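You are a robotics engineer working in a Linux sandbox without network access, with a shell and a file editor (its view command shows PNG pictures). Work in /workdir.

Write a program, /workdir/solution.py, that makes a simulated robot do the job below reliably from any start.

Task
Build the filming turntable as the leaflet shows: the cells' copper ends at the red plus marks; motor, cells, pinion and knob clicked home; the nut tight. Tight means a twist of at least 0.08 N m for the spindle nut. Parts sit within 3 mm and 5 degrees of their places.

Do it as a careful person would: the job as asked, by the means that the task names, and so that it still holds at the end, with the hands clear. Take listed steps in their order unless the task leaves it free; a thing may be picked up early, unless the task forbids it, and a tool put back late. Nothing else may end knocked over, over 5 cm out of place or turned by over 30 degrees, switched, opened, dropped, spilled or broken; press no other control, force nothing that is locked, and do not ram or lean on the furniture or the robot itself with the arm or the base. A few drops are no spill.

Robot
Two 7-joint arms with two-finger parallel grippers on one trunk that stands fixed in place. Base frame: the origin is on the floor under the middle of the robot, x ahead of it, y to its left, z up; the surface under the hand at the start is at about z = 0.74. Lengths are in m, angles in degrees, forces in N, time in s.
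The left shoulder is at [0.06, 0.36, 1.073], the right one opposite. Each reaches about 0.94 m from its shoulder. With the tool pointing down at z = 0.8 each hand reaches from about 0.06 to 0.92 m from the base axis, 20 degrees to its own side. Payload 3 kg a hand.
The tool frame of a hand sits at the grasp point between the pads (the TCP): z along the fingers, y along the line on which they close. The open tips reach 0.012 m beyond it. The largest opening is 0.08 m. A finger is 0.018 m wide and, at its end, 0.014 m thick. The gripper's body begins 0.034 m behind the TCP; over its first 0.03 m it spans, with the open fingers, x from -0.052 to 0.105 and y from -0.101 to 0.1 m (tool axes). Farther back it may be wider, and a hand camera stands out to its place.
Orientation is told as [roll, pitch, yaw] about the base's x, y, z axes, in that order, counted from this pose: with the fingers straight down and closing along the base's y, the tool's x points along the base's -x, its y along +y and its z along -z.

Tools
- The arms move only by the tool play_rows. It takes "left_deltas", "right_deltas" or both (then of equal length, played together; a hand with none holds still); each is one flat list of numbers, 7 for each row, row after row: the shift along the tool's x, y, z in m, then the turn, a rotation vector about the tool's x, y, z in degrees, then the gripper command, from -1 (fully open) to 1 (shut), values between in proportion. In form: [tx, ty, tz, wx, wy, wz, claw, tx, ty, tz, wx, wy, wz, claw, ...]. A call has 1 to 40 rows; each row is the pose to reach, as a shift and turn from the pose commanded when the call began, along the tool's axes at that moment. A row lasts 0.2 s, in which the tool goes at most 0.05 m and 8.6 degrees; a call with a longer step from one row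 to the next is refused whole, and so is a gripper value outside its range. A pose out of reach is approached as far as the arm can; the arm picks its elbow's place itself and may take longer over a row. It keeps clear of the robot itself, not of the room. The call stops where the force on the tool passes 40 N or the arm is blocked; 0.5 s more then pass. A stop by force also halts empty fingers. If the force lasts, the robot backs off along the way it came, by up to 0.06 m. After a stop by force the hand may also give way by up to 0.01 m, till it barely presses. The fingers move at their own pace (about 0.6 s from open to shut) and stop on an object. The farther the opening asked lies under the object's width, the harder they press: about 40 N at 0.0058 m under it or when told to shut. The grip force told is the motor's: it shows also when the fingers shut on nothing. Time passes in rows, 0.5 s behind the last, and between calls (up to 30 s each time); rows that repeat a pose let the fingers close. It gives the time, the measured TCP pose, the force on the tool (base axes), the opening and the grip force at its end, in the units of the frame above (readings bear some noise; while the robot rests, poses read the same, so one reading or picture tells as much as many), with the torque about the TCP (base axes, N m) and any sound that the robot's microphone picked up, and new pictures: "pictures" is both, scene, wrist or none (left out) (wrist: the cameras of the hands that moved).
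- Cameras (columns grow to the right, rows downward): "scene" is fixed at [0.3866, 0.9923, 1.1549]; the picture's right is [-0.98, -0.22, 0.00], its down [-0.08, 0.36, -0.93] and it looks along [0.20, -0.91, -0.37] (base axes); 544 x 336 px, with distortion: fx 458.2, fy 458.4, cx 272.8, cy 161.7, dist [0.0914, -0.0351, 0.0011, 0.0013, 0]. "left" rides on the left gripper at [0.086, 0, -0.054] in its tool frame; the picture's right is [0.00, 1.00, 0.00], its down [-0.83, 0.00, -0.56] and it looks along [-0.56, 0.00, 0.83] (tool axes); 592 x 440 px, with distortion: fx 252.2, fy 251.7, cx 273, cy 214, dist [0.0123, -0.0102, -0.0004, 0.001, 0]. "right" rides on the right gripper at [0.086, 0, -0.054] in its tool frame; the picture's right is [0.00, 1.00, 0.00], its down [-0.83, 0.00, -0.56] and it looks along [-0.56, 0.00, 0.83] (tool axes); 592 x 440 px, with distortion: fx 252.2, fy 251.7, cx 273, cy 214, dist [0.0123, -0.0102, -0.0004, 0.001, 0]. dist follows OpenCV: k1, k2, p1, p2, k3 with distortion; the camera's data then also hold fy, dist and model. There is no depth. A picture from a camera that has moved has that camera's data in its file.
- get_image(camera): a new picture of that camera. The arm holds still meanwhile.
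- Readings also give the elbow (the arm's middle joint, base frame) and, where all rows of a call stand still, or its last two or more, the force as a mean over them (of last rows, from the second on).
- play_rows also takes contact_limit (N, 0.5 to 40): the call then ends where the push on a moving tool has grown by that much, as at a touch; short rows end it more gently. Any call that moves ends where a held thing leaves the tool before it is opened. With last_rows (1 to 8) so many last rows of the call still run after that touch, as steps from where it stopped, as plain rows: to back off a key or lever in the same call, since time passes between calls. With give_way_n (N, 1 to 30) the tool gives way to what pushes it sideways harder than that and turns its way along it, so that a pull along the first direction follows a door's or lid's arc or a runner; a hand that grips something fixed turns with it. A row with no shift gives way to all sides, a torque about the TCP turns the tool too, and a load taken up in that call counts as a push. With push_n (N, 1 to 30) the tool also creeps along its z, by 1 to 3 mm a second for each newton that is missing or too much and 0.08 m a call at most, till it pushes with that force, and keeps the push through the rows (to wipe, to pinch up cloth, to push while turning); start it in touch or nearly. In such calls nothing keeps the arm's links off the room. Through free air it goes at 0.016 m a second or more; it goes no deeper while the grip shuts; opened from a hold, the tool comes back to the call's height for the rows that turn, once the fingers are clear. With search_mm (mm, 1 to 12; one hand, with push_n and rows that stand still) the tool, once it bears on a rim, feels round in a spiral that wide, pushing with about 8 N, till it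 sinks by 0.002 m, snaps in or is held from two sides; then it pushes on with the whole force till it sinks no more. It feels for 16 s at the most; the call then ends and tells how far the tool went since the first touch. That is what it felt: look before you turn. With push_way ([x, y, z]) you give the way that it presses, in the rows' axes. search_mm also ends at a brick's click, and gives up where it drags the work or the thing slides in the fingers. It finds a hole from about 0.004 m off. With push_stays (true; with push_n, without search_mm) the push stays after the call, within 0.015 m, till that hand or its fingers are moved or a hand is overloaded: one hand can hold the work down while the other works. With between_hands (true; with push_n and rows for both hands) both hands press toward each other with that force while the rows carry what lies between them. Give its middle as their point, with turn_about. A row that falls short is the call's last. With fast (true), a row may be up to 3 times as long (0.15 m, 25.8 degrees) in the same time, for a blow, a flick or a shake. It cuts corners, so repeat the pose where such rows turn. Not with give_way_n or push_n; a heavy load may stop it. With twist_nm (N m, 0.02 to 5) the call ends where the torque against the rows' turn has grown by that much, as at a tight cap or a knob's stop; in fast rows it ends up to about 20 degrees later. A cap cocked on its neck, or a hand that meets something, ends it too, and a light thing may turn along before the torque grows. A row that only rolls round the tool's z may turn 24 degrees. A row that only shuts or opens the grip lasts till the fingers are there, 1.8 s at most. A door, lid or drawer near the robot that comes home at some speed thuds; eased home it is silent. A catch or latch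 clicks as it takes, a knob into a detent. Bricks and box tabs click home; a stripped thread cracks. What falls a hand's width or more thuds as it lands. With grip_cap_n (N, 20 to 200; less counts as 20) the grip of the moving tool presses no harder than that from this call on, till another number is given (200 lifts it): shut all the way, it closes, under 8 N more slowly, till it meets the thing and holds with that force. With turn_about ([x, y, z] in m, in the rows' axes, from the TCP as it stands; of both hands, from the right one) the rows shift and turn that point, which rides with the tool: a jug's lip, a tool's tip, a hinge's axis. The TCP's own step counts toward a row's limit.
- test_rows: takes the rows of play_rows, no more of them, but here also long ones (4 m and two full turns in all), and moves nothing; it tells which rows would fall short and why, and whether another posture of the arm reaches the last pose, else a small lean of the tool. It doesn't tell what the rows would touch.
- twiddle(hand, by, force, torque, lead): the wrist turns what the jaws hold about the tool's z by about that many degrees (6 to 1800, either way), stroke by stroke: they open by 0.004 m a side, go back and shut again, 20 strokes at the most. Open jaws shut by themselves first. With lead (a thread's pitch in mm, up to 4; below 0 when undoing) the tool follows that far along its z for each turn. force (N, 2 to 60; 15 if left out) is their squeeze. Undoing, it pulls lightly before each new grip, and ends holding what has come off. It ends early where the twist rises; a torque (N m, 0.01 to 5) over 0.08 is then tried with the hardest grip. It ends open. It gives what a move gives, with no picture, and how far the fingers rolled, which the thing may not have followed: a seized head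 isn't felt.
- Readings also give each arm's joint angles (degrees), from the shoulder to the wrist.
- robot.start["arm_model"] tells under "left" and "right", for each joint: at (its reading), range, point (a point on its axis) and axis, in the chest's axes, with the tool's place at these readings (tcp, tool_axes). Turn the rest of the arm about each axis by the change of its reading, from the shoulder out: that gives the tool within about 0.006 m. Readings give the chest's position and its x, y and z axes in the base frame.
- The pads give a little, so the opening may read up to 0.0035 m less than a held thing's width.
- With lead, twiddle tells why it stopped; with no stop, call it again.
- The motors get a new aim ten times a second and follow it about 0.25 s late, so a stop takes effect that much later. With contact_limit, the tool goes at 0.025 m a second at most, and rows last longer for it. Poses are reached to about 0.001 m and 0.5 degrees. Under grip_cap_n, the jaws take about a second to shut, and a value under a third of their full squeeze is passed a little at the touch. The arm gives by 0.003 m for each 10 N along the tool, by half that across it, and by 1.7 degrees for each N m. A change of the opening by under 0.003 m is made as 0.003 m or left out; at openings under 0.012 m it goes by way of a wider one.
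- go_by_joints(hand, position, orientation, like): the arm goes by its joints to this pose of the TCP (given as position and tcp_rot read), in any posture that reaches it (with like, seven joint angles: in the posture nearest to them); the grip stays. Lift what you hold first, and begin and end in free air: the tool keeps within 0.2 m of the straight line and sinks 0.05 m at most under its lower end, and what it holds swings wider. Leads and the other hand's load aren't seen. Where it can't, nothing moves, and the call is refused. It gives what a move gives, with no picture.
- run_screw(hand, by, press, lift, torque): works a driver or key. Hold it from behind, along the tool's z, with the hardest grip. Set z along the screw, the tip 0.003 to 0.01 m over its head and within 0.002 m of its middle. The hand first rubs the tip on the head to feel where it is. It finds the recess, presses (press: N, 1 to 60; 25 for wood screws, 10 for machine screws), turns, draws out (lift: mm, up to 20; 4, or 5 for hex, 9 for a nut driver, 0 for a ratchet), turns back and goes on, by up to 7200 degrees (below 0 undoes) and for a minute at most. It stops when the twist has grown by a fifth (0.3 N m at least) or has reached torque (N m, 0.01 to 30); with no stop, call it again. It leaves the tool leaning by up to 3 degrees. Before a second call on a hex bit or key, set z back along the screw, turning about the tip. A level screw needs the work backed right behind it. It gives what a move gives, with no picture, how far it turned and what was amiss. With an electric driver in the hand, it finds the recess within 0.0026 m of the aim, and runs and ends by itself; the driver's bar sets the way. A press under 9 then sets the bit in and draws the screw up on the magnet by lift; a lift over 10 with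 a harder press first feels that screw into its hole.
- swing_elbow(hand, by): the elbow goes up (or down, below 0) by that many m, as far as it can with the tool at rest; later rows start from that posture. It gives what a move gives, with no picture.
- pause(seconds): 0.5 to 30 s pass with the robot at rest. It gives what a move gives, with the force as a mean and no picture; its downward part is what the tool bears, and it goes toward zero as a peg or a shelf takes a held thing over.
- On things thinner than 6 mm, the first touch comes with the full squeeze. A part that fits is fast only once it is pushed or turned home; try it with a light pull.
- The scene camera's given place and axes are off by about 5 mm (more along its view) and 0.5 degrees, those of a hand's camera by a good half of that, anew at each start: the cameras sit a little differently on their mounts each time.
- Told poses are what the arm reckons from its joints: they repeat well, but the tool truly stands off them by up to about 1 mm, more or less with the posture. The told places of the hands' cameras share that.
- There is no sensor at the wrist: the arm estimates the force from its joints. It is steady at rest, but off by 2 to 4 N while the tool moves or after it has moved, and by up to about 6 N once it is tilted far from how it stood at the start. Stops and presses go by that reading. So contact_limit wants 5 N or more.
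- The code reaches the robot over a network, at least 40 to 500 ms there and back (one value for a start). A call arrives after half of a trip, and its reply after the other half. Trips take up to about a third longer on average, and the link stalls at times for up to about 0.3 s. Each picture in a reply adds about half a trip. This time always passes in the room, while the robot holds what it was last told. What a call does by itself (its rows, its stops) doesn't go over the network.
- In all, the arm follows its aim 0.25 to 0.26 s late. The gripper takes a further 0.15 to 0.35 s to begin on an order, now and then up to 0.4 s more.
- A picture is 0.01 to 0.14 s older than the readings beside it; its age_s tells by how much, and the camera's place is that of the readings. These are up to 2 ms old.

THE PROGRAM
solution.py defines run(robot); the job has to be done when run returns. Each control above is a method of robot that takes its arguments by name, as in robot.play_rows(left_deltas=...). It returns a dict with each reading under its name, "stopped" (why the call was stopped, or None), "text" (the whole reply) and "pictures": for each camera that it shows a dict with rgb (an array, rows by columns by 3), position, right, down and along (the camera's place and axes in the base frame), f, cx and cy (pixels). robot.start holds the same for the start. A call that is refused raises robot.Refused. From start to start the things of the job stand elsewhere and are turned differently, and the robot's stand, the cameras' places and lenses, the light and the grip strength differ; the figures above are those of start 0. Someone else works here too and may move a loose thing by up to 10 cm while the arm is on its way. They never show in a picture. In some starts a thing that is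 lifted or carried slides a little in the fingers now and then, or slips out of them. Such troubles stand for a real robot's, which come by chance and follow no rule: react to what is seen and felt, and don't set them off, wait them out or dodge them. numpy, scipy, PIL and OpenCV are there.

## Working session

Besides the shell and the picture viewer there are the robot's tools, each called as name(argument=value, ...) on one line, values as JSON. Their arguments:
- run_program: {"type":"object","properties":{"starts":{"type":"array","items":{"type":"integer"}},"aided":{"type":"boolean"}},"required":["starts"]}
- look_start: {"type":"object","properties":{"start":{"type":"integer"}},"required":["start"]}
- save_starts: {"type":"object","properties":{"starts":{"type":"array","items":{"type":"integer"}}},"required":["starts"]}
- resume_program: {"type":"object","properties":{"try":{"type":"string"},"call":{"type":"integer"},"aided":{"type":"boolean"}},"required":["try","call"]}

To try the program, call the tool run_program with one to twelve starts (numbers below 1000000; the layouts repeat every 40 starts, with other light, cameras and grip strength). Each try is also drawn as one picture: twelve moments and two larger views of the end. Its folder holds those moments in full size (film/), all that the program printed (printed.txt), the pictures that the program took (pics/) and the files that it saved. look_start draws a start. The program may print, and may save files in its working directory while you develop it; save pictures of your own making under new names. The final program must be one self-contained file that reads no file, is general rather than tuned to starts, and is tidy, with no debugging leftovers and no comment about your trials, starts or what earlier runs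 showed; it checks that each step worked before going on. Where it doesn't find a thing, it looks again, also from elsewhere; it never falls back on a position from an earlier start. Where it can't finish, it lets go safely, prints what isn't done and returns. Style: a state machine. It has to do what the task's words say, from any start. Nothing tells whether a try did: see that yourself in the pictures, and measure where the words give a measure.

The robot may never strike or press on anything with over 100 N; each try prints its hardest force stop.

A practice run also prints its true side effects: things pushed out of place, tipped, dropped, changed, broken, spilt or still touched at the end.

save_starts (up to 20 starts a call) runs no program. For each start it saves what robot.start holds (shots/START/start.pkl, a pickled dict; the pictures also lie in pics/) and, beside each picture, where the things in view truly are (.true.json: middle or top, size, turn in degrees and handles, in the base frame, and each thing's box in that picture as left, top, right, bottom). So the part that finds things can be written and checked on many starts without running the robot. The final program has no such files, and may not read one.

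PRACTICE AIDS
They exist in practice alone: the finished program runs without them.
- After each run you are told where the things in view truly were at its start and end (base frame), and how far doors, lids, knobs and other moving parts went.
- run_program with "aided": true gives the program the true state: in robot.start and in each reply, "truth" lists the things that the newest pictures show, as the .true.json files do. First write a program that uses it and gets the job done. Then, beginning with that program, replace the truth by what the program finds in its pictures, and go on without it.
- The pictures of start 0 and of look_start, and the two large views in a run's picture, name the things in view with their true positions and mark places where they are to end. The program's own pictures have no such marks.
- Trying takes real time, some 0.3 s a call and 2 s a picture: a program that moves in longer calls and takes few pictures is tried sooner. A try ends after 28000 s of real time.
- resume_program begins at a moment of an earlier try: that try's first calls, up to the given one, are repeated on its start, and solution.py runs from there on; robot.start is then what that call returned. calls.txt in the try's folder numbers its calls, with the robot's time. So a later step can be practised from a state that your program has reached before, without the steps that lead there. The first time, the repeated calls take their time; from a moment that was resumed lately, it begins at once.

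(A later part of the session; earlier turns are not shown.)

```bash
cd /workdir && cat src/45_scene.py src/50_plan.py
```

```text
# ---------------------------------------------------------------------------------------------
# What is known of the bench
# ---------------------------------------------------------------------------------------------

@dataclass(eq=False)
class Part:
    kind: Kind
    pose: np.ndarray
    troubles: int = 0
    shifts: int = 0             # how often it has been set down elsewhere
    looks: tuple = ()           # the tool's poses from which it has been looked at


@dataclass(eq=False)
class Seat:
    kind: Kind
    pose: np.ndarray            # in the housing's frame
    taken: bool = False
    clicks: int = 0             # less pops, heard while its part was put in
    tight: bool = False         # its part has been felt to be screwed tight
    forced: int = 0             # how often its part has been given the last push or turn


class Scene:
    """The board, the housing with what has been built into it, and the loose parts."""

    def __init__(self, board, housing, shoulders):
        self.board, self.housing, self.assembly, self.loose = board, housing, HOUSING, []
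        self.seats = [Seat(kind, pose) for kind in LEAFLET_ORDER for pose in kind.seats]
        self.vain = {kind: [] for kind in LEAFLET_ORDER}        # places that proved not to hold it
        on_board = carry(inverse(board), np.dstack([PLAN, PLAN[..., 0] * 0]))
        reach = np.min([np.linalg.norm(PLAN - shoulder[:2], axis=2) for shoulder in shoulders], axis=0)
        self.bench = ((reach < 920) & (PLAN[..., 0] > 300)
                      & (on_board[..., 0] < 270) & (np.abs(on_board[..., 1]) < BENCH_HALF - 60))

    def free_seats(self, kind):
        return [seat for seat in self.seats if seat.kind is kind and not seat.taken]

    def next_kind(self):
        return next((seat.kind for seat in self.seats if not seat.taken), None)

    def build(self, part, seat):
        self.loose.remove(part)
        seat.taken = True
        self.assembly = Shape(self.assembly.solids + seat.kind.shape.at(seat.pose), HOUSING.spacing, HOUSING.patch)

    def in_housing(self, place):
        return np.linalg.norm((place - self.housing[:3, 3])[:2]) < 130

    def doubt(self, kind, places):
        """How often each place has proved not to hold the kind."""
        return sum((np.linalg.norm(places[..., :2] - vain[:2], axis=-1) < 15 for vain in self.vain[kind]), 0)

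    def least_doubt(self, kind):
        return min((self.doubt(kind, part.pose[:3, 3]) for part in self.loose if part.kind is kind), default=np.inf)

    def rename(self, part, kind):
        """The part has proved to be of this kind. True if the one that was taken for that may be the other."""
        others = [other for other in self.loose if other.kind is kind]
        for other in others:
            other.kind = part.kind
        part.kind = kind
        return any(not self.doubt(other.kind, other.pose[:3, 3]) for other in others)

    def refresh_around(self, part, views):
        for other in self.loose:
            if other is not part and np.linalg.norm((other.pose - part.pose)[:3, 3]) < 70:
                seen = spot_part(other.kind, views, other.pose[:3, 3])
                if seen.quality > 0.2 and np.linalg.norm((seen.pose - part.pose)[:3, 3]) > 12:
                    other.pose = seen.pose

    def follow_housing(self, views):
        """Takes over the housing's pose from close views. False if they don't show it near where it was."""
        known = level_frame(*self.housing[:2, 3], BOARD_Z, heading(self.housing[:3, 0]))
        for step in (1, 3):
            turns = [known @ level_frame(0, 0, 0, 1.2 * step * k) for k in range(-2, 3)]
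            rough = match(self.assembly, views, turns, lattice(step, 5 * step, 5 * step, 0))[0].pose
            change = fit(self.assembly, views, lambda v, _: nudged(rough, v), (2, 2, 0.7, 0.2, 0.2, 1))
            if rate(self.assembly, views, nudged(rough, change)).quality > 0.22:
                self.housing = nudged(rough, change)
                return True
        return False

    def find_housing(self, views):
        """The same from far views, wherever it has gone."""
        if not self.follow_housing(best_views(views, self.housing[:3, 3], 3, 80)):
            housing = spot_housing(views)
            if housing is None:
                return False
            self.housing = housing
        return True

    def fixtures(self):
        return SLAB.at(self.board) + HOLDERS.at(self.board)

    def solids(self, without=None):
        parts = [part for part in self.loose if part is not without]
        return (self.fixtures() + self.assembly.at(self.housing)
                + [solid for part in parts for solid in part.kind.shape.at(part.pose)])

    def cover(self, centre, without=None):
        """What might hide a thing at this place."""
        return Shape([solid for solid in self.solids(without)
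                      if np.linalg.norm(solid.pose[:3, 3] - centre) < np.linalg.norm(solid.half) + 60])

    def terrain(self, without=None):
        return Terrain(self.solids(without) + LEAFLET.at(self.board) + WALLS.at(self.board))

    def blobs(self, kind, views, count):
        """The places where the kind's paint stands out most, apart from things that are known."""
        family = NEUTRALS if kind.paint in NEUTRALS else (kind.paint,)
        fixed = self.fixtures() + self.assembly.at(self.housing) + LEAFLET.at(self.board)
        known = Shape([solid for solid in fixed if solid.paint in (*family, 'many')]
                      + [solid for part in self.loose for solid in part.kind.shape.at(part.pose)])
        plan = from_above(views, lambda view: view.paint(kind.paint).clip(0) * view.beside(known, np.eye(4)),
                          BOARD_Z + 8)
        radius = kind.shape.solids[0].radius
        plan = disc_mean(plan, radius) - disc_mean(plan, 2 * radius + 6)
        plan *= self.bench * 0.5 ** self.doubt(kind, PLAN)
        least = max(0.06, 0.3 * plan.max())
        return [np.array([x, y, BOARD_Z + 6]) for x, y in peaks(plan, count, kind.shape.radius + radius, least)]

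    def sight(self, kind, views, place):
        """The sighting of a part at a blob. In the housing it may lie higher up along the line of sight."""
        views = best_views(views, place, 2)
        rises = (0, 20, 40) if self.in_housing(place) else (0,)
        sight = views[0].eye - place
        return max((spot_part(kind, views, place + sight * rise / sight[2]) for rise in rises),
                   key=lambda sighting: sighting.evidence)

    def search_housing(self, kind, views):
        """The best sighting of a grey or black part in or on the housing, where it makes no blob."""
        terrain, spots = self.terrain(), carry(self.housing, lattice(3, 126, 90, 0))
        spots[:, 2] = terrain.widened[(*terrain.cells(spots).T, 3)] + np.ptp(kind.shape.cloud[:, 2]) / 2
        spots = np.vstack([spots, carry(self.housing @ kind.seats[0], lattice(1.5, 3, 3, 9))])
        middle, scores = self.housing[:3, 3] + Z * 25, -np.inf
        for axis in directions(30, 90 if kind.reversible else 180):
            pose = axis_frame(middle, axis)
            scores = np.maximum(scores, sum(view.agreement(kind.shape, pose, spots - middle)[0] for view in views))
        scores = (scores - np.median(scores)) * 0.7 ** self.doubt(kind, spots)
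        return max((find_pose(kind, views, place, self.cover(place))
                    for place in distinct(spots[np.argsort(-scores)], 20, 3)),
                   key=lambda seen: seen.merit * 0.7 ** self.doubt(kind, seen.pose[:3, 3]))

    def take_stock(self, views):
        """Finds the loose parts anew: one kind after another, and the look-alikes together."""
        self.loose = []
        plain = sorted(set(LEAFLET_ORDER) - set(LOOK_ALIKES), key=lambda kind: -kind.shape.radius)
        for group in [[kind] for kind in plain] + [LOOK_ALIKES]:
            wanted = [kind for kind in group for _ in self.free_seats(kind)]
            kind = self.next_kind() if self.next_kind() in group else group[0]
            places = self.blobs(kind, views, len(wanted)) if wanted else []
            seen = [{kind: self.sight(kind, views, place) for kind in set(wanted)} for place in places]
            kinds = max(itertools.permutations(wanted, len(seen)),
                        key=lambda kinds: sum(sightings[kind].quality - 0.1 * self.doubt(kind, place)
                                              for sightings, kind, place in zip(seen, kinds, places)))
            self.loose += [Part(kind, sightings[kind].pose) for sightings, kind in zip(seen, kinds)]


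class Terrain:
    """The height of all things as seen from above, widened by each of the margins."""

    CORNER, SIZE = PLAN[0, 0].astype(int), (PLAN[-1, -1] - PLAN[0, 0]).astype(int)
    MARGINS = (1, 2, 4, 8, 14)
    CROWDING = np.array([np.inf, 7.0, 2.0, 1.0, 0.3, 0.0])

    def __init__(self, solids):
        heights = np.full(self.SIZE, TABLE_Z, np.float32)
        for solid in solids:
            middle, reach = solid.pose[:2, 3], (np.abs(solid.pose[:3, :3]) @ solid.half)[:2] + 1
            (x0, y0), (x1, y1) = self.cells(middle - reach), self.cells(middle + reach)
            ground = np.mgrid[x0:x1, y0:y1].reshape(2, -1).T + self.CORNER - middle
            eye, inward = np.array([*middle, 1e6]), inverse(solid.pose)
            rays = np.column_stack([ground / 1e6, np.full(len(ground), -1.0)]) @ inward[:3, :3].T
            tops = 1e6 - solid.hit(carry(inward, eye), rays).reshape(x1 - x0, y1 - y0)
            heights[x0:x1, y0:y1] = np.maximum(heights[x0:x1, y0:y1], tops)
        self.heights, widened = heights, []
        for more in np.diff(self.MARGINS, prepend=0):
            heights = cv2.dilate(heights, cv2.getStructuringElement(cv2.MORPH_ELLIPSE, (2 * more + 1,) * 2))
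            widened.append(heights)
        self.widened = np.dstack(widened)

    def cells(self, points):
        return np.clip(points[..., :2] - self.CORNER + 0.5, 0, self.SIZE - 1).astype(int)

    def covers(self, points):
        return self.heights[tuple(self.cells(points).T)] > points[:, 2]

    def gaps(self, poses, cloud):
        """For each pose and margin, how far the cloud stays above everything."""
        points = cloud @ poses[:, :3, :3].transpose(0, 2, 1) + poses[:, None, :3, 3]
        cells = self.cells(points)
        return (points[..., 2:] - self.widened[cells[..., 0], cells[..., 1]]).min(axis=1)

    def crowding(self, poses, cloud):
        """A cost for each pose: infinite where the cloud would touch, 0 where it has ample room."""
        return self.CROWDING[np.sum(self.gaps(poses, cloud) > 0.7, axis=1)]

    def free_spots(self, radius):
        """Places on the board that have nothing within the radius."""
        flat = np.uint8(np.abs(self.heights - BOARD_Z) < 0.5)
        room = cv2.distanceTransform(flat, cv2.DIST_L2, 5)[::20, ::20]
        return np.argwhere(room > radius) * 20 + self.CORNER


# ---------------------------------------------------------------------------------------------
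# Planning
# ---------------------------------------------------------------------------------------------

PICK_GAP, RELEASE_GAP, PINCH_GAP = 4.0, 2.5, 1.25       # between a pad and the part
SPINS = np.array([level_frame(0, 0, 0, yaw) for yaw in range(0, 360, 10)])


@dataclass
class Hold:
    """A way to hold a part: the tool's pose in the part's frame, and the width between the pads."""
    pose: np.ndarray
    width: float
    cost: float = 0.0


@dataclass
class Goals:
    """Poses that would do for a part, what each costs, and the seat that each stands for."""
    poses: np.ndarray
    costs: np.ndarray
    seats: list
    gap: float = RELEASE_GAP
    slant: float = 52
    roll: float = 20


@dataclass
class Move:
    cost: float
    arm: Arm
    hold: Hold
    grasp: np.ndarray           # the tool's pose at the pick
    place: np.ndarray           # the part's pose at the end, in the housing's frame
    seat: Seat                  # None where the part is only set down
    gap: float = PICK_GAP


@lru_cache(maxsize=None)
def holds(kind, makeshift=False):
    """The holds square across a part, and on request those that only serve to shift it."""
    grips = [(level, 0, 0, kind.floor, kind.width, 0.2 * rank) for rank, level in enumerate(kind.levels)]
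    for (level, skew), sign in itertools.product(kind.makeshift * makeshift, (-1, 1) if kind.lies else (1,)):
        width = round(np.ptp(kind.shape.cloud @ turn(X * skew)[:, 1]))
        grips += [(sign * level, sign * skew, side, -99, width, 1.5 + abs(side) / 4)
                  for side in ((0, -5, 5) if skew or not kind.lies else (0,))]
    found = []
    for (level, skew, side, floor, width, cost), pitch in itertools.product(grips, range(-180, 180, 5)):
        cos, sin = np.cos(np.radians(pitch)), abs(np.sin(np.radians(pitch)))
        if skew and (sin < 0.7 or pitch % 10):
            continue
        deepest = (level - floor - 9 * sin) / cos if cos > 0.6 else 7
        rotation = turn(X * skew) @ hand_rotation(0, pitch)
        for beyond in sorted({min(option, deepest) for option in (7, 5.5, 4, 2)}):
            pose = frame(Z * level + rotation @ (side, 0, beyond - FINGER_TIP), rotation)
            x, y, z = carry(inverse(pose), kind.shape.cloud).T
            widest = 2 * np.abs(y[(np.abs(x) < 9) & (z < FINGER_TIP - 0.1)]).max(initial=0)
            if beyond >= 3.5 * sin * sin and (skew or abs(widest - width) < 2):
                found.append(Hold(pose, width, cost + 0.3 * (7 - beyond)))
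    return found


def pinches(part):
    """Holds by the top of a part as it lies. They are less sure than the others, but need less room."""
    for yaw, pitch, roll in itertools.product(range(0, 360, 10), (0, -20, 20), (0, -15, 15)):
        rotation = part.pose[:3, :3].T @ hand_rotation(heading(part.pose[:3, 2]) + yaw, pitch) @ turn(X * roll)
        x, y, z = (part.kind.shape.cloud @ rotation).T
        for side in (0, -3, 3, -6, 6, -9, 9, -15, 15, -20, 20):
            gripped, passed = np.abs(x - side) < 7, np.abs(x - side) < 10.5
            for depth in (4, 6, 8, 10) if gripped.any() else ():
                tip = z[gripped].min() + depth
                inner, outer = gripped & (z < tip), passed & (z < tip + 2)
                low, high = y[inner].min(), y[inner].max()
                askew = abs(x[inner & (y < low + 0.5)].mean() - x[inner & (y > high - 0.5)].mean())
                if high - low > max(np.ptp(y[outer]) - 0.8, 2.5 * askew, 3.5):
                    yield Hold(frame(rotation @ (side, (low + high) / 2, tip - FINGER_TIP), rotation),
                               round(high - low), 8 + abs(side) / 5 + 12 / depth + 20 / (high - low))


def efforts(arm, hold, goals):
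    """What each goal costs with this hold, apart from crowding."""
    tools = goals.poses @ hold.pose
    lean = angle_between(tools[:, :3, 2], -Z)
    roll = np.abs(90 - angle_between(tools[:, :3, 1], Z))
    fits = (lean <= goals.slant) & (roll <= goals.roll)
    costs = np.full(len(tools), np.inf)
    if fits.any():
        costs[fits] = (goals.costs + lean / 15 + roll / 8)[fits] + arm.effort(tools[fits])
    return costs


def best_goal(arm, hold, goals, terrain, bound=np.inf):
    """The cost and the index of the best goal for this hold, or (inf, None)."""
    costs, cloud = efforts(arm, hold, goals), hand_cloud(hold.width, hold.width + 2 * goals.gap)
    best, order = (np.inf, None), np.argsort(costs)
    for first in range(0, len(order), 8):
        batch = order[first:first + 8]
        batch = batch[costs[batch] < min(bound, best[0])]
        if not len(batch):
            break
        totals = costs[batch] + terrain.crowding(goals.poses[batch] @ hold.pose, cloud)
        if totals.min() < best[0]:
            best = totals.min(), batch[totals.argmin()]
    return best


def pick_goals(pose):
    return Goals(pose @ SPINS, np.zeros(len(SPINS)), [None] * len(SPINS), gap=PICK_GAP)


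def seat_goals(kind, scene):
    """The part in any of its free seats, best with the camera looking in over the housing."""
    flips = [np.eye(4)] + [frame(0, turn(Y * 180))] * (kind.lies and kind.reversible)
    seats, poses = zip(*((seat, scene.housing @ seat.pose @ flip @ spin)
                         for seat in scene.free_seats(kind) for flip in flips for spin in SPINS))
    poses = np.array(poses)
    inward = (scene.housing - poses)[:, :3, 3] * (1, 1, 0)
    facing = np.sum(np.cross(poses[:, :3, 1], Z) * inward, axis=1)
    return Goals(poses, (1 - np.clip(facing / 50, -1, 1)) * 0.6, seats, slant=kind.slant, roll=6)


def resting_pose(kind, spot, yaw, tilt):
    attitude = level_frame(0, 0, 0, yaw) @ frame(0, turn(Y * tilt))
    return shifted(attitude, (*spot, BOARD_Z - carry(attitude, kind.shape.cloud)[:, 2].min()))


def clears_board(kind, hold):
    tools = resting_pose(kind, (0, 0), 0, 90 * kind.lies) @ SPINS @ hold.pose
    cloud = hand_cloud(hold.width, hold.width + 2 * PICK_GAP)
    return (cloud @ tools[:, 2, :3].T + tools[:, 2, 3]).min(axis=0).max() > BOARD_Z + 0.8


def rest_goals(part, seats, terrain, arms):
    """The part set down on the board; the costs include those of taking it on to a seat."""
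    kind, onward = part.kind, []
    for arm in arms:
        best = np.inf, None
        for hold in holds(kind):
            cost = hold.cost + best_goal(arm, hold, seats, terrain, best[0] - hold.cost)[0]
            if cost < best[0] and clears_board(kind, hold):
                best = cost, hold
        onward += [(arm, *best)] if best[1] else []

    def later(pose):
        return min((cost + best_goal(arm, hold, pick_goals(pose), terrain)[0] for arm, cost, hold in onward),
                   default=np.inf)

    def bother(spot):
        farthest = max(np.linalg.norm(spot - arm.shoulder[:2]) for arm in arms)
        return 3 * ramp(farthest, 660, 860) + np.linalg.norm(spot - part.pose[:2, 3]) / 300

    # A part that is let go at a slant falls level. One that should stand may, failing that, lie or be upside down.
    if kind.lies:
        tilts = {tilt: abs(tilt - 90) / 8 for tilt in range(60, 121, 10)}
    else:
        tilts = {**{tilt: tilt / 8 for tilt in range(0, 41, 10)}, 75: 14, 90: 12, 95: 15, 110: 27, 180: 40}
    tilts.update({-tilt: cost for tilt, cost in tilts.items()})
    poses, costs = [], []
    for spot in distinct(sorted(terrain.free_spots(kind.shape.radius + 12), key=bother), 45, 12):
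        there = bother(spot) / 3 + (0 if kind.lies else later(resting_pose(kind, spot, 0, 0)))
        for yaw in range(0, 360, 20):
            lying = {side: later(resting_pose(kind, spot, yaw, 90 * side)) if kind.lies else 0 for side in (-1, 1)}
            poses += [resting_pose(kind, spot, yaw, tilt) for tilt in tilts]
            costs += [there + cost + lying[1 if tilt > 0 else -1] for tilt, cost in tilts.items()]
    return Goals(np.reshape(poses, (-1, 4, 4)), np.array(costs), [None] * len(poses),
                 slant=62 if part.pose[2, 2] < -0.7 else Goals.slant)


def plan_move(scene, arms, candidates, picks, goals, terrain, bound):
    """The easiest way for one of the arms to take a part from one of the picks to one of the goals, or None."""
    least_goal, best = goals.costs.min(initial=np.inf), None
    options = [(hold.cost + 0.5 * arm.parked + efforts(arm, hold, picks).min(), arm, hold)
               for hold in candidates for arm in arms]
    for least, arm, hold in sorted(options, key=lambda option: option[0]):
        if least + least_goal >= bound:
            break
        cost = hold.cost + 0.5 * arm.parked
        pick_cost, pick = best_goal(arm, hold, picks, terrain, bound - cost - least_goal)
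        if pick is not None:
            goal_cost, goal = best_goal(arm, hold, goals, terrain, bound - cost - pick_cost)
            if cost + pick_cost + goal_cost < bound:
                bound = cost + pick_cost + goal_cost
                best = Move(bound, arm, hold, picks.poses[pick] @ hold.pose,
                            inverse(scene.housing) @ goals.poses[goal], goals.seats[goal], picks.gap)
    return best


def plan_part(part, scene, arms, patience):
    """Takes the part to its seat, or first to a better place if that saves more than the patience."""
    terrain, picks, seats = scene.terrain(part), pick_goals(part.pose), seat_goals(part.kind, scene)
    best = plan_move(scene, arms, holds(part.kind), picks, seats, terrain, 40)
    if best and best.cost < 5 + patience:
        return best
    rests = rest_goals(part, seats, terrain, arms)
    bound = best.cost - patience if best else 80
    best = plan_move(scene, arms, holds(part.kind, True), picks, rests, terrain, bound) or best
    if best and best.cost < 16 + patience:
        return best
    as_it_lies = Goals(part.pose[None], np.zeros(1), [None], gap=PINCH_GAP)
    bound = best.cost - patience if best else 80
    return plan_move(scene, arms, pinches(part), as_it_lies, rests, terrain, bound) or best


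def touches(part):
    """The tool's poses in which the ends of the shut fingers rest on the top of a part, and what each costs."""
    cloud = carry(part.pose, part.kind.shape.cloud)
    top = cloud[cloud[:, 2] > cloud[:, 2].max() - 1.5].mean(axis=0)
    for yaw, pitch, roll in itertools.product(range(0, 360, 10), (0, -12, 12, -24, 24), (0, -12, 12)):
        rotation = hand_rotation(yaw, pitch) @ turn(X * roll)
        points = (cloud - top) @ rotation
        for x, y, _ in lattice(3, 6, 9, 0):
            under = points[(np.abs(points[:, 0] - x) < 9) & (np.abs(points[:, 1] - y) < 14), 2].min()
            if under > -2.5:
                yield (frame(top + rotation @ (x, y, under - FINGER_TIP), rotation),
                       np.hypot(x / 5, y / 8) + np.hypot(pitch, roll) / 12)


def glide(part, change):
    """The motion that shifts a part by x and y and turns it about its own middle by the yaw."""
    middle = frame(part.pose[:3, 3])
    return middle @ level_frame(change[0], change[1], 0, change[2]) @ inverse(middle)


def drags(part, terrain, arms):
    """Glides of a part over the floor, with their costs: the nearer one ends to where holds have room, the better."""
    cloud = carry(part.pose, part.kind.shape.cloud[::2])
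    scale = np.array([1, 1, np.radians(part.kind.shape.radius)])
    changes = lattice(3, 30, 30, 0 if abs(part.pose[2, 2]) > 0.9 else 6) * (1, 1, 7)
    inside = terrain.covers(cloud + 2 * Z)
    for share in np.linspace(1, 0, 8, endpoint=False):
        met = np.array([terrain.covers(carry(glide(part, share * change), cloud) + 2 * Z) for change in changes])
        changes = changes[np.mean(met > inside, axis=1) < 0.012]
    motions, room = np.array([glide(part, change) for change in changes]), np.full(len(changes), 1e-9)
    options = list(pinches(part))
    for hold in options[::len(options) // 200 + 1]:
        tool, hand = part.pose @ hold.pose, hand_cloud(hold.width, hold.width + 2 * PINCH_GAP)
        if min(arm.effort(tool[None]) for arm in arms) < np.inf:
            room += 1 / terrain.crowding(motions, carry(tool, hand[hand[:, 2] > -20][::2])).clip(2)
    costs = np.min(np.linalg.norm((changes[:, None] - changes) * scale, axis=2) / 2 - 2 * np.log(room), axis=1)
    lengths = np.linalg.norm(changes * scale, axis=1)
    costs += lengths / 10 + np.abs(changes[:, 2]) / 20
    return [(changes[k], costs[k]) for k in np.argsort(costs) if lengths[k] > 4]


def plan_drag(part, scene, arms):
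    """Draws a part that can't be gripped by its top to a better place. None if even that can't be done."""
    terrain, hand, best = scene.terrain(part), hand_cloud(0, 0), None
    poses, costs = map(np.array, zip(*touches(part)))
    strains = np.array([arm.effort(poses) + 0.5 * arm.parked for arm in arms])
    costs += strains.min(axis=0) + terrain.crowding(poses, hand[hand[:, 2] > -20]) / 2
    chosen = [k for k in np.argsort(costs)[:120] if costs[k] < np.inf]
    for change, cost in drags(part, terrain, arms)[:100] if chosen else ():
        if best and cost + costs.min() >= best.cost:
            break
        totals = cost + costs[chosen] + np.max([terrain.crowding(glide(part, share * change) @ poses[chosen], hand[::2])
                                                for share in np.linspace(0, 1, 5)], axis=0) / 2
        if totals.min() < (best.cost if best else np.inf):
            k = chosen[totals.argmin()]
            best = Move(totals.min(), arms[strains[:, k].argmin()], Hold(inverse(part.pose) @ poses[k], 0), poses[k],
                        inverse(scene.housing) @ glide(part, change) @ part.pose, None)
    return best


def plan_set_down(part, held, move, scene, arms):
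    """The move, changed so that it ends on the board; failing that, where it began."""
    terrain, hold = scene.terrain(part), Hold(inverse(held), move.hold.width)
    rests = rest_goals(part, seat_goals(part.kind, scene), terrain, arms)
    best = best_goal(move.arm, hold, rests, terrain)[1]
    place = move.grasp @ held if best is None else rests.poses[best]
    return Move(0, move.arm, hold, move.grasp, inverse(scene.housing) @ place, None)


def viewpoints(arm, target, distance, terrain, cover, used):
    """Two poses from which the arm's camera sees the target from different sides, and their cost."""
    outward = heading(target - arm.shoulder)
    options = list(itertools.product((0, 40, 90), (0, 15, 30), range(0, 360, 20)))
    poses = np.array([looking_pose(target, distance + farther,
                                   turn(turn(Z * outward) @ Y * -lean) @ hand_rotation(outward + yaw))
                      for farther, lean, yaw in options])
    eyes = poses[:, :3, :3] @ CAMERA_PLACE + poses[:, :3, 3]
    around = target + lattice(8, 8, 8, 0) + Z * 4
    costs = arm.effort(poses) + np.array(options) @ (1 / 40, 1 / 15, 0)
    costs += np.where(terrain.gaps(poses, hand_cloud(FULL_OPENING, FULL_OPENING))[:, -1] > 15, 0, np.inf)
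    costs += 4 * ramp(angle_between(eyes - target, Z), 45, 70)
    costs += [5 * cover.hides(eye, around).mean() if cost < np.inf else 0 for eye, cost in zip(eyes, costs)]
    costs += sum(2 * ramp(np.linalg.norm(eyes - carry(pose, CAMERA_PLACE), axis=1), 50, 20) for pose in used)
    sights = unit(eyes - target)
    turning = angle_between(poses[:, :3, 0], arm.aim[:3, 0]) / 150
    pairs = (costs + turning)[:, None] + costs + 6 * ramp(sights @ sights.T, 0.76, 0.95) - sights @ sights.T
    first, second = np.unravel_index(pairs.argmin(), pairs.shape)
    return pairs.min(), poses[first], poses[second]
```

```bash
cd /workdir && cat src/40_arm.py && cat dev/log.py dev/build.sh
```

```text
# ---------------------------------------------------------------------------------------------
# The arms
# ---------------------------------------------------------------------------------------------

FINGERS_DOWN = np.diag([-1.0, 1.0, -1.0])
FULL_OPENING = 80.0
CAMERA_PLACE = np.array([86.0, 0, -54])
CAMERA_ALONG = np.array([-0.5625, 0, 0.8268])
WRIST_BACK, WRIST_ASIDE = 207.0, 88.0
STRIDE = 40.0               # the length of a row on long ways
TOUCH, GIVE_WAY = 6, 2      # N
CLEAR_HEIGHT = 930.0
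PARKED = (400, 360, 1100), (0, -39, 0, 150, 0, 68, 0)       # the tool's place, and the joint angles
READY = (580, 360, 1030), (0, -2, 0, 127, 0, 55, 0)


def hand_rotation(yaw, pitch=0.0):
    """Fingers down; the camera looks toward the yaw, and a positive pitch raises it."""
    return turn(Z * yaw) @ turn(Y * pitch) @ FINGERS_DOWN


def looking_pose(target, distance, rotation):
    return frame(target - rotation @ (CAMERA_ALONG * distance + CAMERA_PLACE), rotation)


class Mishap(Exception):
    """A move through free air did not get there."""


class Arm:
    """One arm with its hand and camera. It keeps track of the pose that was last commanded."""

    def __init__(self, robot, side):
        self.robot, self.side = robot, side
        self.sign = 1 if side == 'left' else -1
        model = robot.start['arm_model'][side]
        self.shoulder = 1000 * (np.array(robot.start['chest position']) + model['point'][0])
        self.wall = np.inf          # how far out to its side it may meet a wall
        self.lens = Lens()
        self.read(robot.start)
        self.aim, self.aim_readings = self.tool, 1
        self.asked_opening = min(self.opening, FULL_OPENING)
        self.parked, self.failures = False, []
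        self.clicks = 0             # heard as parts go home, less the pops of those that come out again

    def read(self, reply):
        angles = reply[self.side + '_tcp_rot']
        rotation = Rotation.from_euler('xyz', angles, degrees=True).as_matrix() @ FINGERS_DOWN
        self.tool = frame(1000 * np.array(reply[self.side + '_position']), rotation)
        self.opening = 1000 * reply[self.side + '_gripper_width']
        self.shut = self.opening < 1.5
        self.elbow = 1000 * np.array(reply[self.side + '_elbow'])
        self.text, self.stopped = reply['text'], reply['stopped']

    def call(self, name, **arguments):
        reply = getattr(self.robot, name)(**arguments)
        self.read(reply)
        self.parked = False
        self.listen(reply)
        return reply

    def listen(self, reply):
        heard = ' '.join(line for line in reply['text'].splitlines() if line.startswith('heard'))
        self.clicks += heard.count('snap') + heard.count('click') - heard.count('pop')

    def forget_aim(self):
        self.aim, self.aim_readings = self.tool, 0

    def twist(self, poses):
        """The wrist's turn from the middle of its travel, and the yaw of that middle."""
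        x, z = poses[..., :3, 0], poses[..., :3, 2]
        level = x + (z - Z) * x[..., 2:] / (1 - z[..., 2:])
        middle = heading(poses[..., :3, 3] - self.shoulder) - 45 * self.sign
        return wrap(heading(-level) - middle), middle

    def effort(self, poses):
        """A cost for each pose: it grows toward the arm's limits, and near poses that went wrong."""
        wrists = poses[:, :3, 3] - WRIST_BACK * poses[:, :3, 2]
        span = wrists - self.shoulder
        along = np.sum(span * poses[:, :3, 2], axis=1)
        stretch = np.hypot(np.sqrt(np.sum(span * span, axis=1) - along ** 2) - WRIST_ASIDE, along)
        strain = np.max([(stretch - 560) / 148, (420 - stretch) / 130,
                         (self.sign * wrists[:, 1] - self.wall + 200) / 90,
                         (np.abs(self.twist(poses)[0]) - 70) / 80], axis=0).clip(0)
        costs = np.where(strain < 1, 4 * strain ** 3, np.inf)
        for failed in self.failures:
            apart = np.linalg.norm((poses - failed)[:, :3] * (1, 1, 1, 0.01), axis=(1, 2))
            costs += 4 * ramp(apart, 0.9, 0.2)
        return costs

    def path(self, poses, step, turn_step=8.0):
        """Poses, a row apart, from the aim through the given ones. Each of these lasts two rows."""
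        def split(pose):
            return np.r_[pose[:3, 3], turn_vector(swing(-Z, pose[:3, 2])), sum(self.twist(pose))]

        last = split(self.aim)
        for pose in poses:
            change = split(pose) - last
            count = max(np.linalg.norm(change[:3]) / step, (np.linalg.norm(change[3:6]) + abs(change[6])) / turn_step)
            for share in np.linspace(0, 1, int(np.ceil(count)) + 1)[1:]:
                state = last + share * change
                yield frame(state[:3], turn(state[3:6]) @ hand_rotation(state[6]))
            last = last + change
            yield pose

    def play(self, poses, **options):
        """One call of rows. False if it was stopped or fell short."""
        back, rows = inverse(self.aim), []
        for pose in poses:
            relative = back @ pose
            rows += [*relative[:3, 3] / 1000, *turn_vector(relative[:3, :3]),
                     1 - 2 * self.asked_opening / FULL_OPENING]
        self.call('play_rows', **{self.side + '_deltas': [float(v) for v in rows]}, **options)
        if self.stopped or 'out of reach' in self.text or 'push_n' in options:
            self.forget_aim()
            return not self.stopped and 'out of reach' not in self.text
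        self.aim = poses[-1]
        self.steady_aim()
        return True

    def steady_aim(self):
        """Brings the aim toward the mean of the poses read at it."""
        error = self.tool[:3, 3] - self.aim[:3, 3]
        self.aim_readings = self.aim_readings + 1 if np.linalg.norm(error) < 2 else 1
        share = 1 / min(self.aim_readings, 8)
        off = turn(share * turn_vector(self.tool[:3, :3] @ self.aim[:3, :3].T))
        self.aim = frame(self.aim[:3, 3] + share * error, off @ self.aim[:3, :3])

    def raise_elbow(self):
        """The elbow sags sideways as the hand turns; it is brought back before it can meet the room."""
        across = unit(np.cross(Z, self.tool[:3, 3] - WRIST_BACK * self.tool[:3, 2] - self.shoulder))
        if not -100 < self.sign * (self.elbow - self.shoulder) @ across < 40:
            self.call('swing_elbow', hand=self.side, by=0.12)
            self.forget_aim()

    def move(self, *poses, opening=None, step=STRIDE):
        """Goes through the poses in straight lines, in free air."""
        if opening is not None:
            self.asked_opening = float(np.clip(opening, 0, FULL_OPENING))
        rows = list(self.path(poses, step))
        for batch in np.array_split(rows, np.ceil(len(rows) / 16)):
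            done, why = self.play(batch), self.stopped or 'out of reach'
            done = done or not self.stopped and np.linalg.norm((self.tool - batch[-1])[:3] * (60, 60, 60, 1)) < 8
            if step == STRIDE:
                self.raise_elbow()
            if not done:
                self.failures += [] if 'held thing' in why else [poses[-1]]
                raise Mishap(f'the {self.side} hand did not get there: {why}')

    def feel(self, pose, step):
        """Goes slowly toward the pose, and stops at a touch."""
        rows = list(self.path([pose], step))
        for batch in np.array_split(rows, np.ceil(len(rows) / 40)):
            if not self.play(batch, contact_limit=TOUCH):
                break

    def travel(self, pose, terrain, load=np.empty((0, 3)), opening=None):
        """Goes up as far as the hand and its load need to clear everything, across, and down."""
        cloud = np.vstack([hand_cloud(0, FULL_OPENING)[::2], load])
        lift = np.clip(20 - terrain.gaps(np.array([self.aim, *self.path([pose], 12)]), cloud)[:, -1].min(), 0, 200)
        corners = [shifted(self.aim, Z * lift), shifted(pose, Z * lift)] if lift else []
        self.move(*corners, pose, opening=opening)

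    def come_over(self, pose, terrain, cloud, step=STRIDE):
        """From nearby, goes level till it is above the pose, higher up if something is in the way, and down."""
        above = shifted(pose, Z * max(self.aim[2, 3] - pose[2, 3], 0))
        gaps = terrain.gaps(np.array([self.aim, *self.path([above], 4)]), cloud)[:, 2]
        lift = np.clip(5 - gaps.min(), 0, 100) if np.linalg.norm((above - self.aim)[:2, 3]) > 8 else 0
        corners = [shifted(self.aim, Z * lift)] if lift else []
        self.move(*corners, shifted(above, Z * lift), pose, step=step)

    def set_opening(self, opening):
        self.asked_opening = float(np.clip(opening, 0, FULL_OPENING))
        if not self.play([self.aim] * 4):
            self.play([self.aim] * 4)

    def lift(self, rise, step=15.0):
        """Draws straight up, as far as that goes."""
        top = shifted(self.aim, Z * rise)
        if rise > 0 and not self.play(list(self.path([top], step))) and self.stopped:
            self.play(list(self.path([top], step)))

    def press(self, force, poses=None, **options):
        """Pushes straight down, through the poses if any are given."""
        self.play(poses or [self.aim] * 8, push_n=force, push_way=[float(v) for v in -self.aim[2, :3]], **options)

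    def bear_down(self, force):
        """Pushes straight down and gives way sideways, so that nothing is wedged or shoved."""
        self.press(force, give_way_n=GIVE_WAY)

    def twiddle(self, by, lead, torque):
        """Turns the thing between the fingers, and gives the angle by which they rolled."""
        reply = self.call('twiddle', hand=self.side, by=float(by), lead=lead, torque=torque)
        self.asked_opening = 0 if self.opening < NUT.solids[0].radius * 2 + 2 else self.opening
        self.forget_aim()
        return reply.get('fingers rolled', 0)

    def take_posture(self, place, angles):
        """Goes by the joints, which also puts the elbow right; failing that, in a straight line."""
        self.lift(CLEAR_HEIGHT - self.aim[2, 3], STRIDE)
        place = np.multiply(place, (1, self.sign, 1))
        try:
            self.call('go_by_joints', hand=self.side, position=(place / 1000).tolist(), orientation=[0, 0, 0],
                      like=list(angles))
            self.forget_aim()
        except self.robot.Refused:
            self.move(frame(place, hand_rotation(0)))
        if self.stopped:
            raise Mishap(f'the {self.side} arm did not get there: {self.stopped}')

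    def park(self):
        if not self.parked:
            self.take_posture(*PARKED)
            self.parked = True

    def look(self):
        reply = self.robot.get_image(camera=self.side)
        self.listen(reply)
        return View(reply['pictures'][self.side], self.lens, self.tool, self.opening)




import pickle,time,traceback
np.set_printoptions(precision=1,suppress=True,linewidth=220)
import builtins
_T=open('trace.txt','w')
def print(*a,**k):
    builtins.print(*a,file=_T,flush=True)
    if str(a[0]).startswith(('Setback','Not done','The turn','Traceback','sim ')): builtins.print(*a)
LOG=[]; CALLS=[]; NOW=dict(t=0,b=None,state=None,truth=None,calls=0)
_call=Arm.call
def _logged_call(self,name,**kw):
    try: r=_call(self,name,**kw)
    except self.robot.Refused as e: print('       REFUSED',name,e); raise
    NOW['t']=r['time_s']; NOW['calls']+=1; self.force=np.array(r.get(self.side+'_mean force') or r[self.side+'_ft_force'])
    CALLS.append((self.side,name,kw,r['time_s'],self.tool,r[self.side+'_joint angles'],self.elbow,self.opening,self.stopped,self.force,r[self.side+'_torque'],NOW['state']))
    if name=='swing_elbow' and not self.stopped: return r
    extra=[l for l in self.text.split('\n') if l.startswith(('heard','fingers rolled')) or 'first touch' in l or 'out of reach' in l]
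    special={k:v for k,v in kw.items() if k in('push_n','search_mm','contact_limit','twist_nm','by')}
    if extra or self.stopped or special:
        b=NOW['b']; rise=' rise %.1f'%b.rise() if b.held is not None else ''
        st=(self.stopped or '').split('): ')[-1].split(';')[0].replace('the force on the tool changed by as much as was asked','touch')
        print('      ',special,rise,'F',self.force,'w %.1f'%self.opening,st,*extra)
    return r
Arm.call=_logged_call
def _look(self):
    r=self.robot.get_image(camera=self.side); p=r['pictures'][self.side]; b=NOW['b']; NOW['truth']=r.get('truth'); NOW['calls']+=1
    self.listen(r)
    if 'heard' in r['text']: print('       IMAGE',[l for l in r['text'].split('\n') if l.startswith('heard')])
    q={k:v for k,v in p.items() if k!='rgb'}; q['png']=cv2.imencode('.png',p['rgb'])[1]
    LOG.append(dict(picture=q,side=self.side,tool=self.tool,opening=self.opening,truth=r.get('truth'),state=NOW['state'],step=NOW['step'],t=NOW['t'],
        kind=b.part.kind.name if b.part else None,held=b.held,part=b.part.pose if b.part else None,housing=b.scene.housing if b.scene else None,
        built=[(s.kind.name,s.pose) for s in b.scene.seats if s.taken] if b.scene else [],place=b.move.place if b.move else None,hold=b.move.hold.pose if b.move else None))
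    return View(p,self.lens,self.tool,self.opening)
Arm.look=_look
_follow=follow; _rate=rate
def follow(shape,views,pose,*a,**k):
    s=_follow(shape,views,pose,*a,**k)
    if NOW['state']=='CHECK': NOW['b'].seen=s,pose
    return s
def rate(shape,*a,**k):
    s=_rate(shape,*a,**k); sc=NOW['b'].scene
    if sc and shape is sc.assembly: sc.quality=s.quality
    return s
def _true(name,near):
    c=[t for t in NOW['truth'] or [] if t['name'].endswith(name)]
    if c:
        t=min(c,key=lambda t:np.linalg.norm(1000*np.array(t['centre'])-near)); return 1000*np.array(t['centre']),t
    return None,None
def _report(b,state,nxt):
    p=b.part; s=''
    if state is State.SURVEY and b.scene:
        s='H %s yaw %.1f board %s '%(b.scene.housing[:3,3],heading(b.scene.housing[:3,0]),b.scene.board[:2,3])+' '.join('%s%s'%(q.kind.name[:3],q.pose[:2,3].round().astype(int)) for q in b.scene.loose)
        if NOW['truth'] is not None:
            T=[t for x in LOG[-16:] for t in x['truth']]; NOW['truth']=T
            s+='\n        errors '+' '.join('%s %.0f'%(q.kind.name[:3],np.linalg.norm(_true(q.kind.name,q.pose[:3,3])[0]-q.pose[:3,3])) for q in b.scene.loose if _true(q.kind.name,q.pose[:3,3])[0] is not None)
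    if state is State.SCOUR:
        s=' '.join('%s%s'%(q.kind.name,q.pose[:3,3]) for q in b.scene.loose if q.kind is b.scene.next_kind()); c,t=_true(b.scene.next_kind().name,0)
        if t: s+=' true %s tilt %s'%(c,t['tilt'])
    if state is State.LOCATE:
        s='%s tilt %.0f yaw %.0f'%(p.pose[:3,3],angle_between(p.pose[:3,2],Z),heading(p.pose[:3,2])); c,t=_true(p.kind.name,p.pose[:3,3])
        if t: s+='  err %s true tilt %s yaw %s'%(p.pose[:3,3]-c,t['tilt'],t['yaw'])
    if state is State.DRAG: s='to %s at %s'%(carry(inverse(b.scene.housing),p.pose[:3,3]),carry(inverse(b.scene.housing),b.arm.tool[:3,3]))
    if state is State.PLAN and b.move:
        m=b.move; s='%s cost %.1f lean %.0f/%.0f %s w %.0f in hand %s'%(m.arm.side,m.cost,angle_between(m.grasp[:3,2],-Z),angle_between((m.place@m.hold.pose)[:3,2],-Z),'seat' if m.seat is not None else 'PINCH' if m.gap<2 else 'STAGE',m.hold.width,inverse(m.hold.pose)[:3,3])
    if state in(State.PICK,State.ALIGN) and b.held is not None:
        s='held %s pitch %.1f w %.1f'%(b.held[:3,3],turn_vector(swing(inverse(b.move.hold.pose)[:3,2],b.held[:3,2]))[1],b.arm.opening); c,t=_true(p.kind.name,b.arm.tool[:3,3])
        if t: s+=' true %s'%carry(inverse(LOG[-1]['tool']),c)
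    if state in(State.ALIGN,State.CHECK):
        H=b.scene.housing; s+=' H %s yaw %.1f q %.2f'%(H[:3,3],heading(H[:3,0]),getattr(b.scene,'quality',0)); c,t=_true('housing',H[:3,3])
        if t:
            TH=level_frame(c[0],c[1],748,t['yaw']+90)@frame(X*18); s+=' true %s %s'%(TH[:2,3],t['yaw']+90); c,t=_true(p.kind.name,b.arm.tool[:3,3])
            if t and b.held is not None:
                T=inverse(H)@LOG[-1]['tool']; s+=' REL %s tilt %s'%(T[:3,:3].T@((T@b.held)[:3,3]-carry(inverse(TH),c)),t['tilt'])
    if state is State.CHECK and hasattr(b,'seen'):
        seen,meant=b.seen; s+=' | off %s ang %.1f q %.2f'%(seen.pose[:3,3]-meant[:3,3],angle_between(seen.pose[:3,2],meant[:3,2]),seen.quality); c,t=_true(p.kind.name,meant[:3,3])
        if t: s+=' true off %s tilt %s'%(c-meant[:3,3],t['tilt'])
    if s or state is not State.CHOOSE: print('%4.0f c%d %s %s %s'%(NOW['t'],NOW['calls'],state.name,p.kind.name if p else '',s))
def _wrap(state):
    f=getattr(Builder,state.name.lower())
    def g(self):
        NOW['state']=state.name; NOW['step']=NOW.get('step',0)+1
        try: nxt=f(self)
        except Mishap:
            print('%4.0f c%d %s %s MISHAP at %s elbow %s'%(NOW['t'],NOW['calls'],state.name,self.part.kind.name if self.part else '',self.arm.tool[:3,3],self.arm.elbow)); raise
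        except Exception:
            print(traceback.format_exc()); raise
        try: _report(self,state,nxt)
        except Exception: print(traceback.format_exc())
        if STOP_AFTER and self.scene and any(s.kind.name==STOP_AFTER and s.taken for s in self.scene.seats) and nxt is State.CHOOSE: return State.FINISH
        return nxt
    setattr(Builder,state.name.lower(),g)
STOP_AFTER=None
for _s in State:
    if _s is not State.DONE: _wrap(_s)
def run(robot):
    b=NOW['b']=Builder(robot); t0=time.process_time()
    try: b.run()
    except Exception: print(traceback.format_exc())
    import resource
    print('sim %.0f s, cpu %.0f s, rss %d MB, elbow out %s'%(NOW['t'],time.process_time()-t0,resource.getrusage(0).ru_maxrss/1024,[int(a.wall+20-max(c[6][1]*a.sign for c in CALLS if c[0]==a.side)) for a in b.arms]))
    pickle.dump(dict(views=LOG,calls=CALLS,lens={a.side:(a.lens.error,a.lens.white) for a in b.arms},board=b.scene.board if b.scene else None),open('log.pkl','wb'))
#!/bin/bash
cd /workdir; cat src/*.py "$@" > solution.py; python3 -c "import ast;ast.parse(open('solution.py').read())"
```

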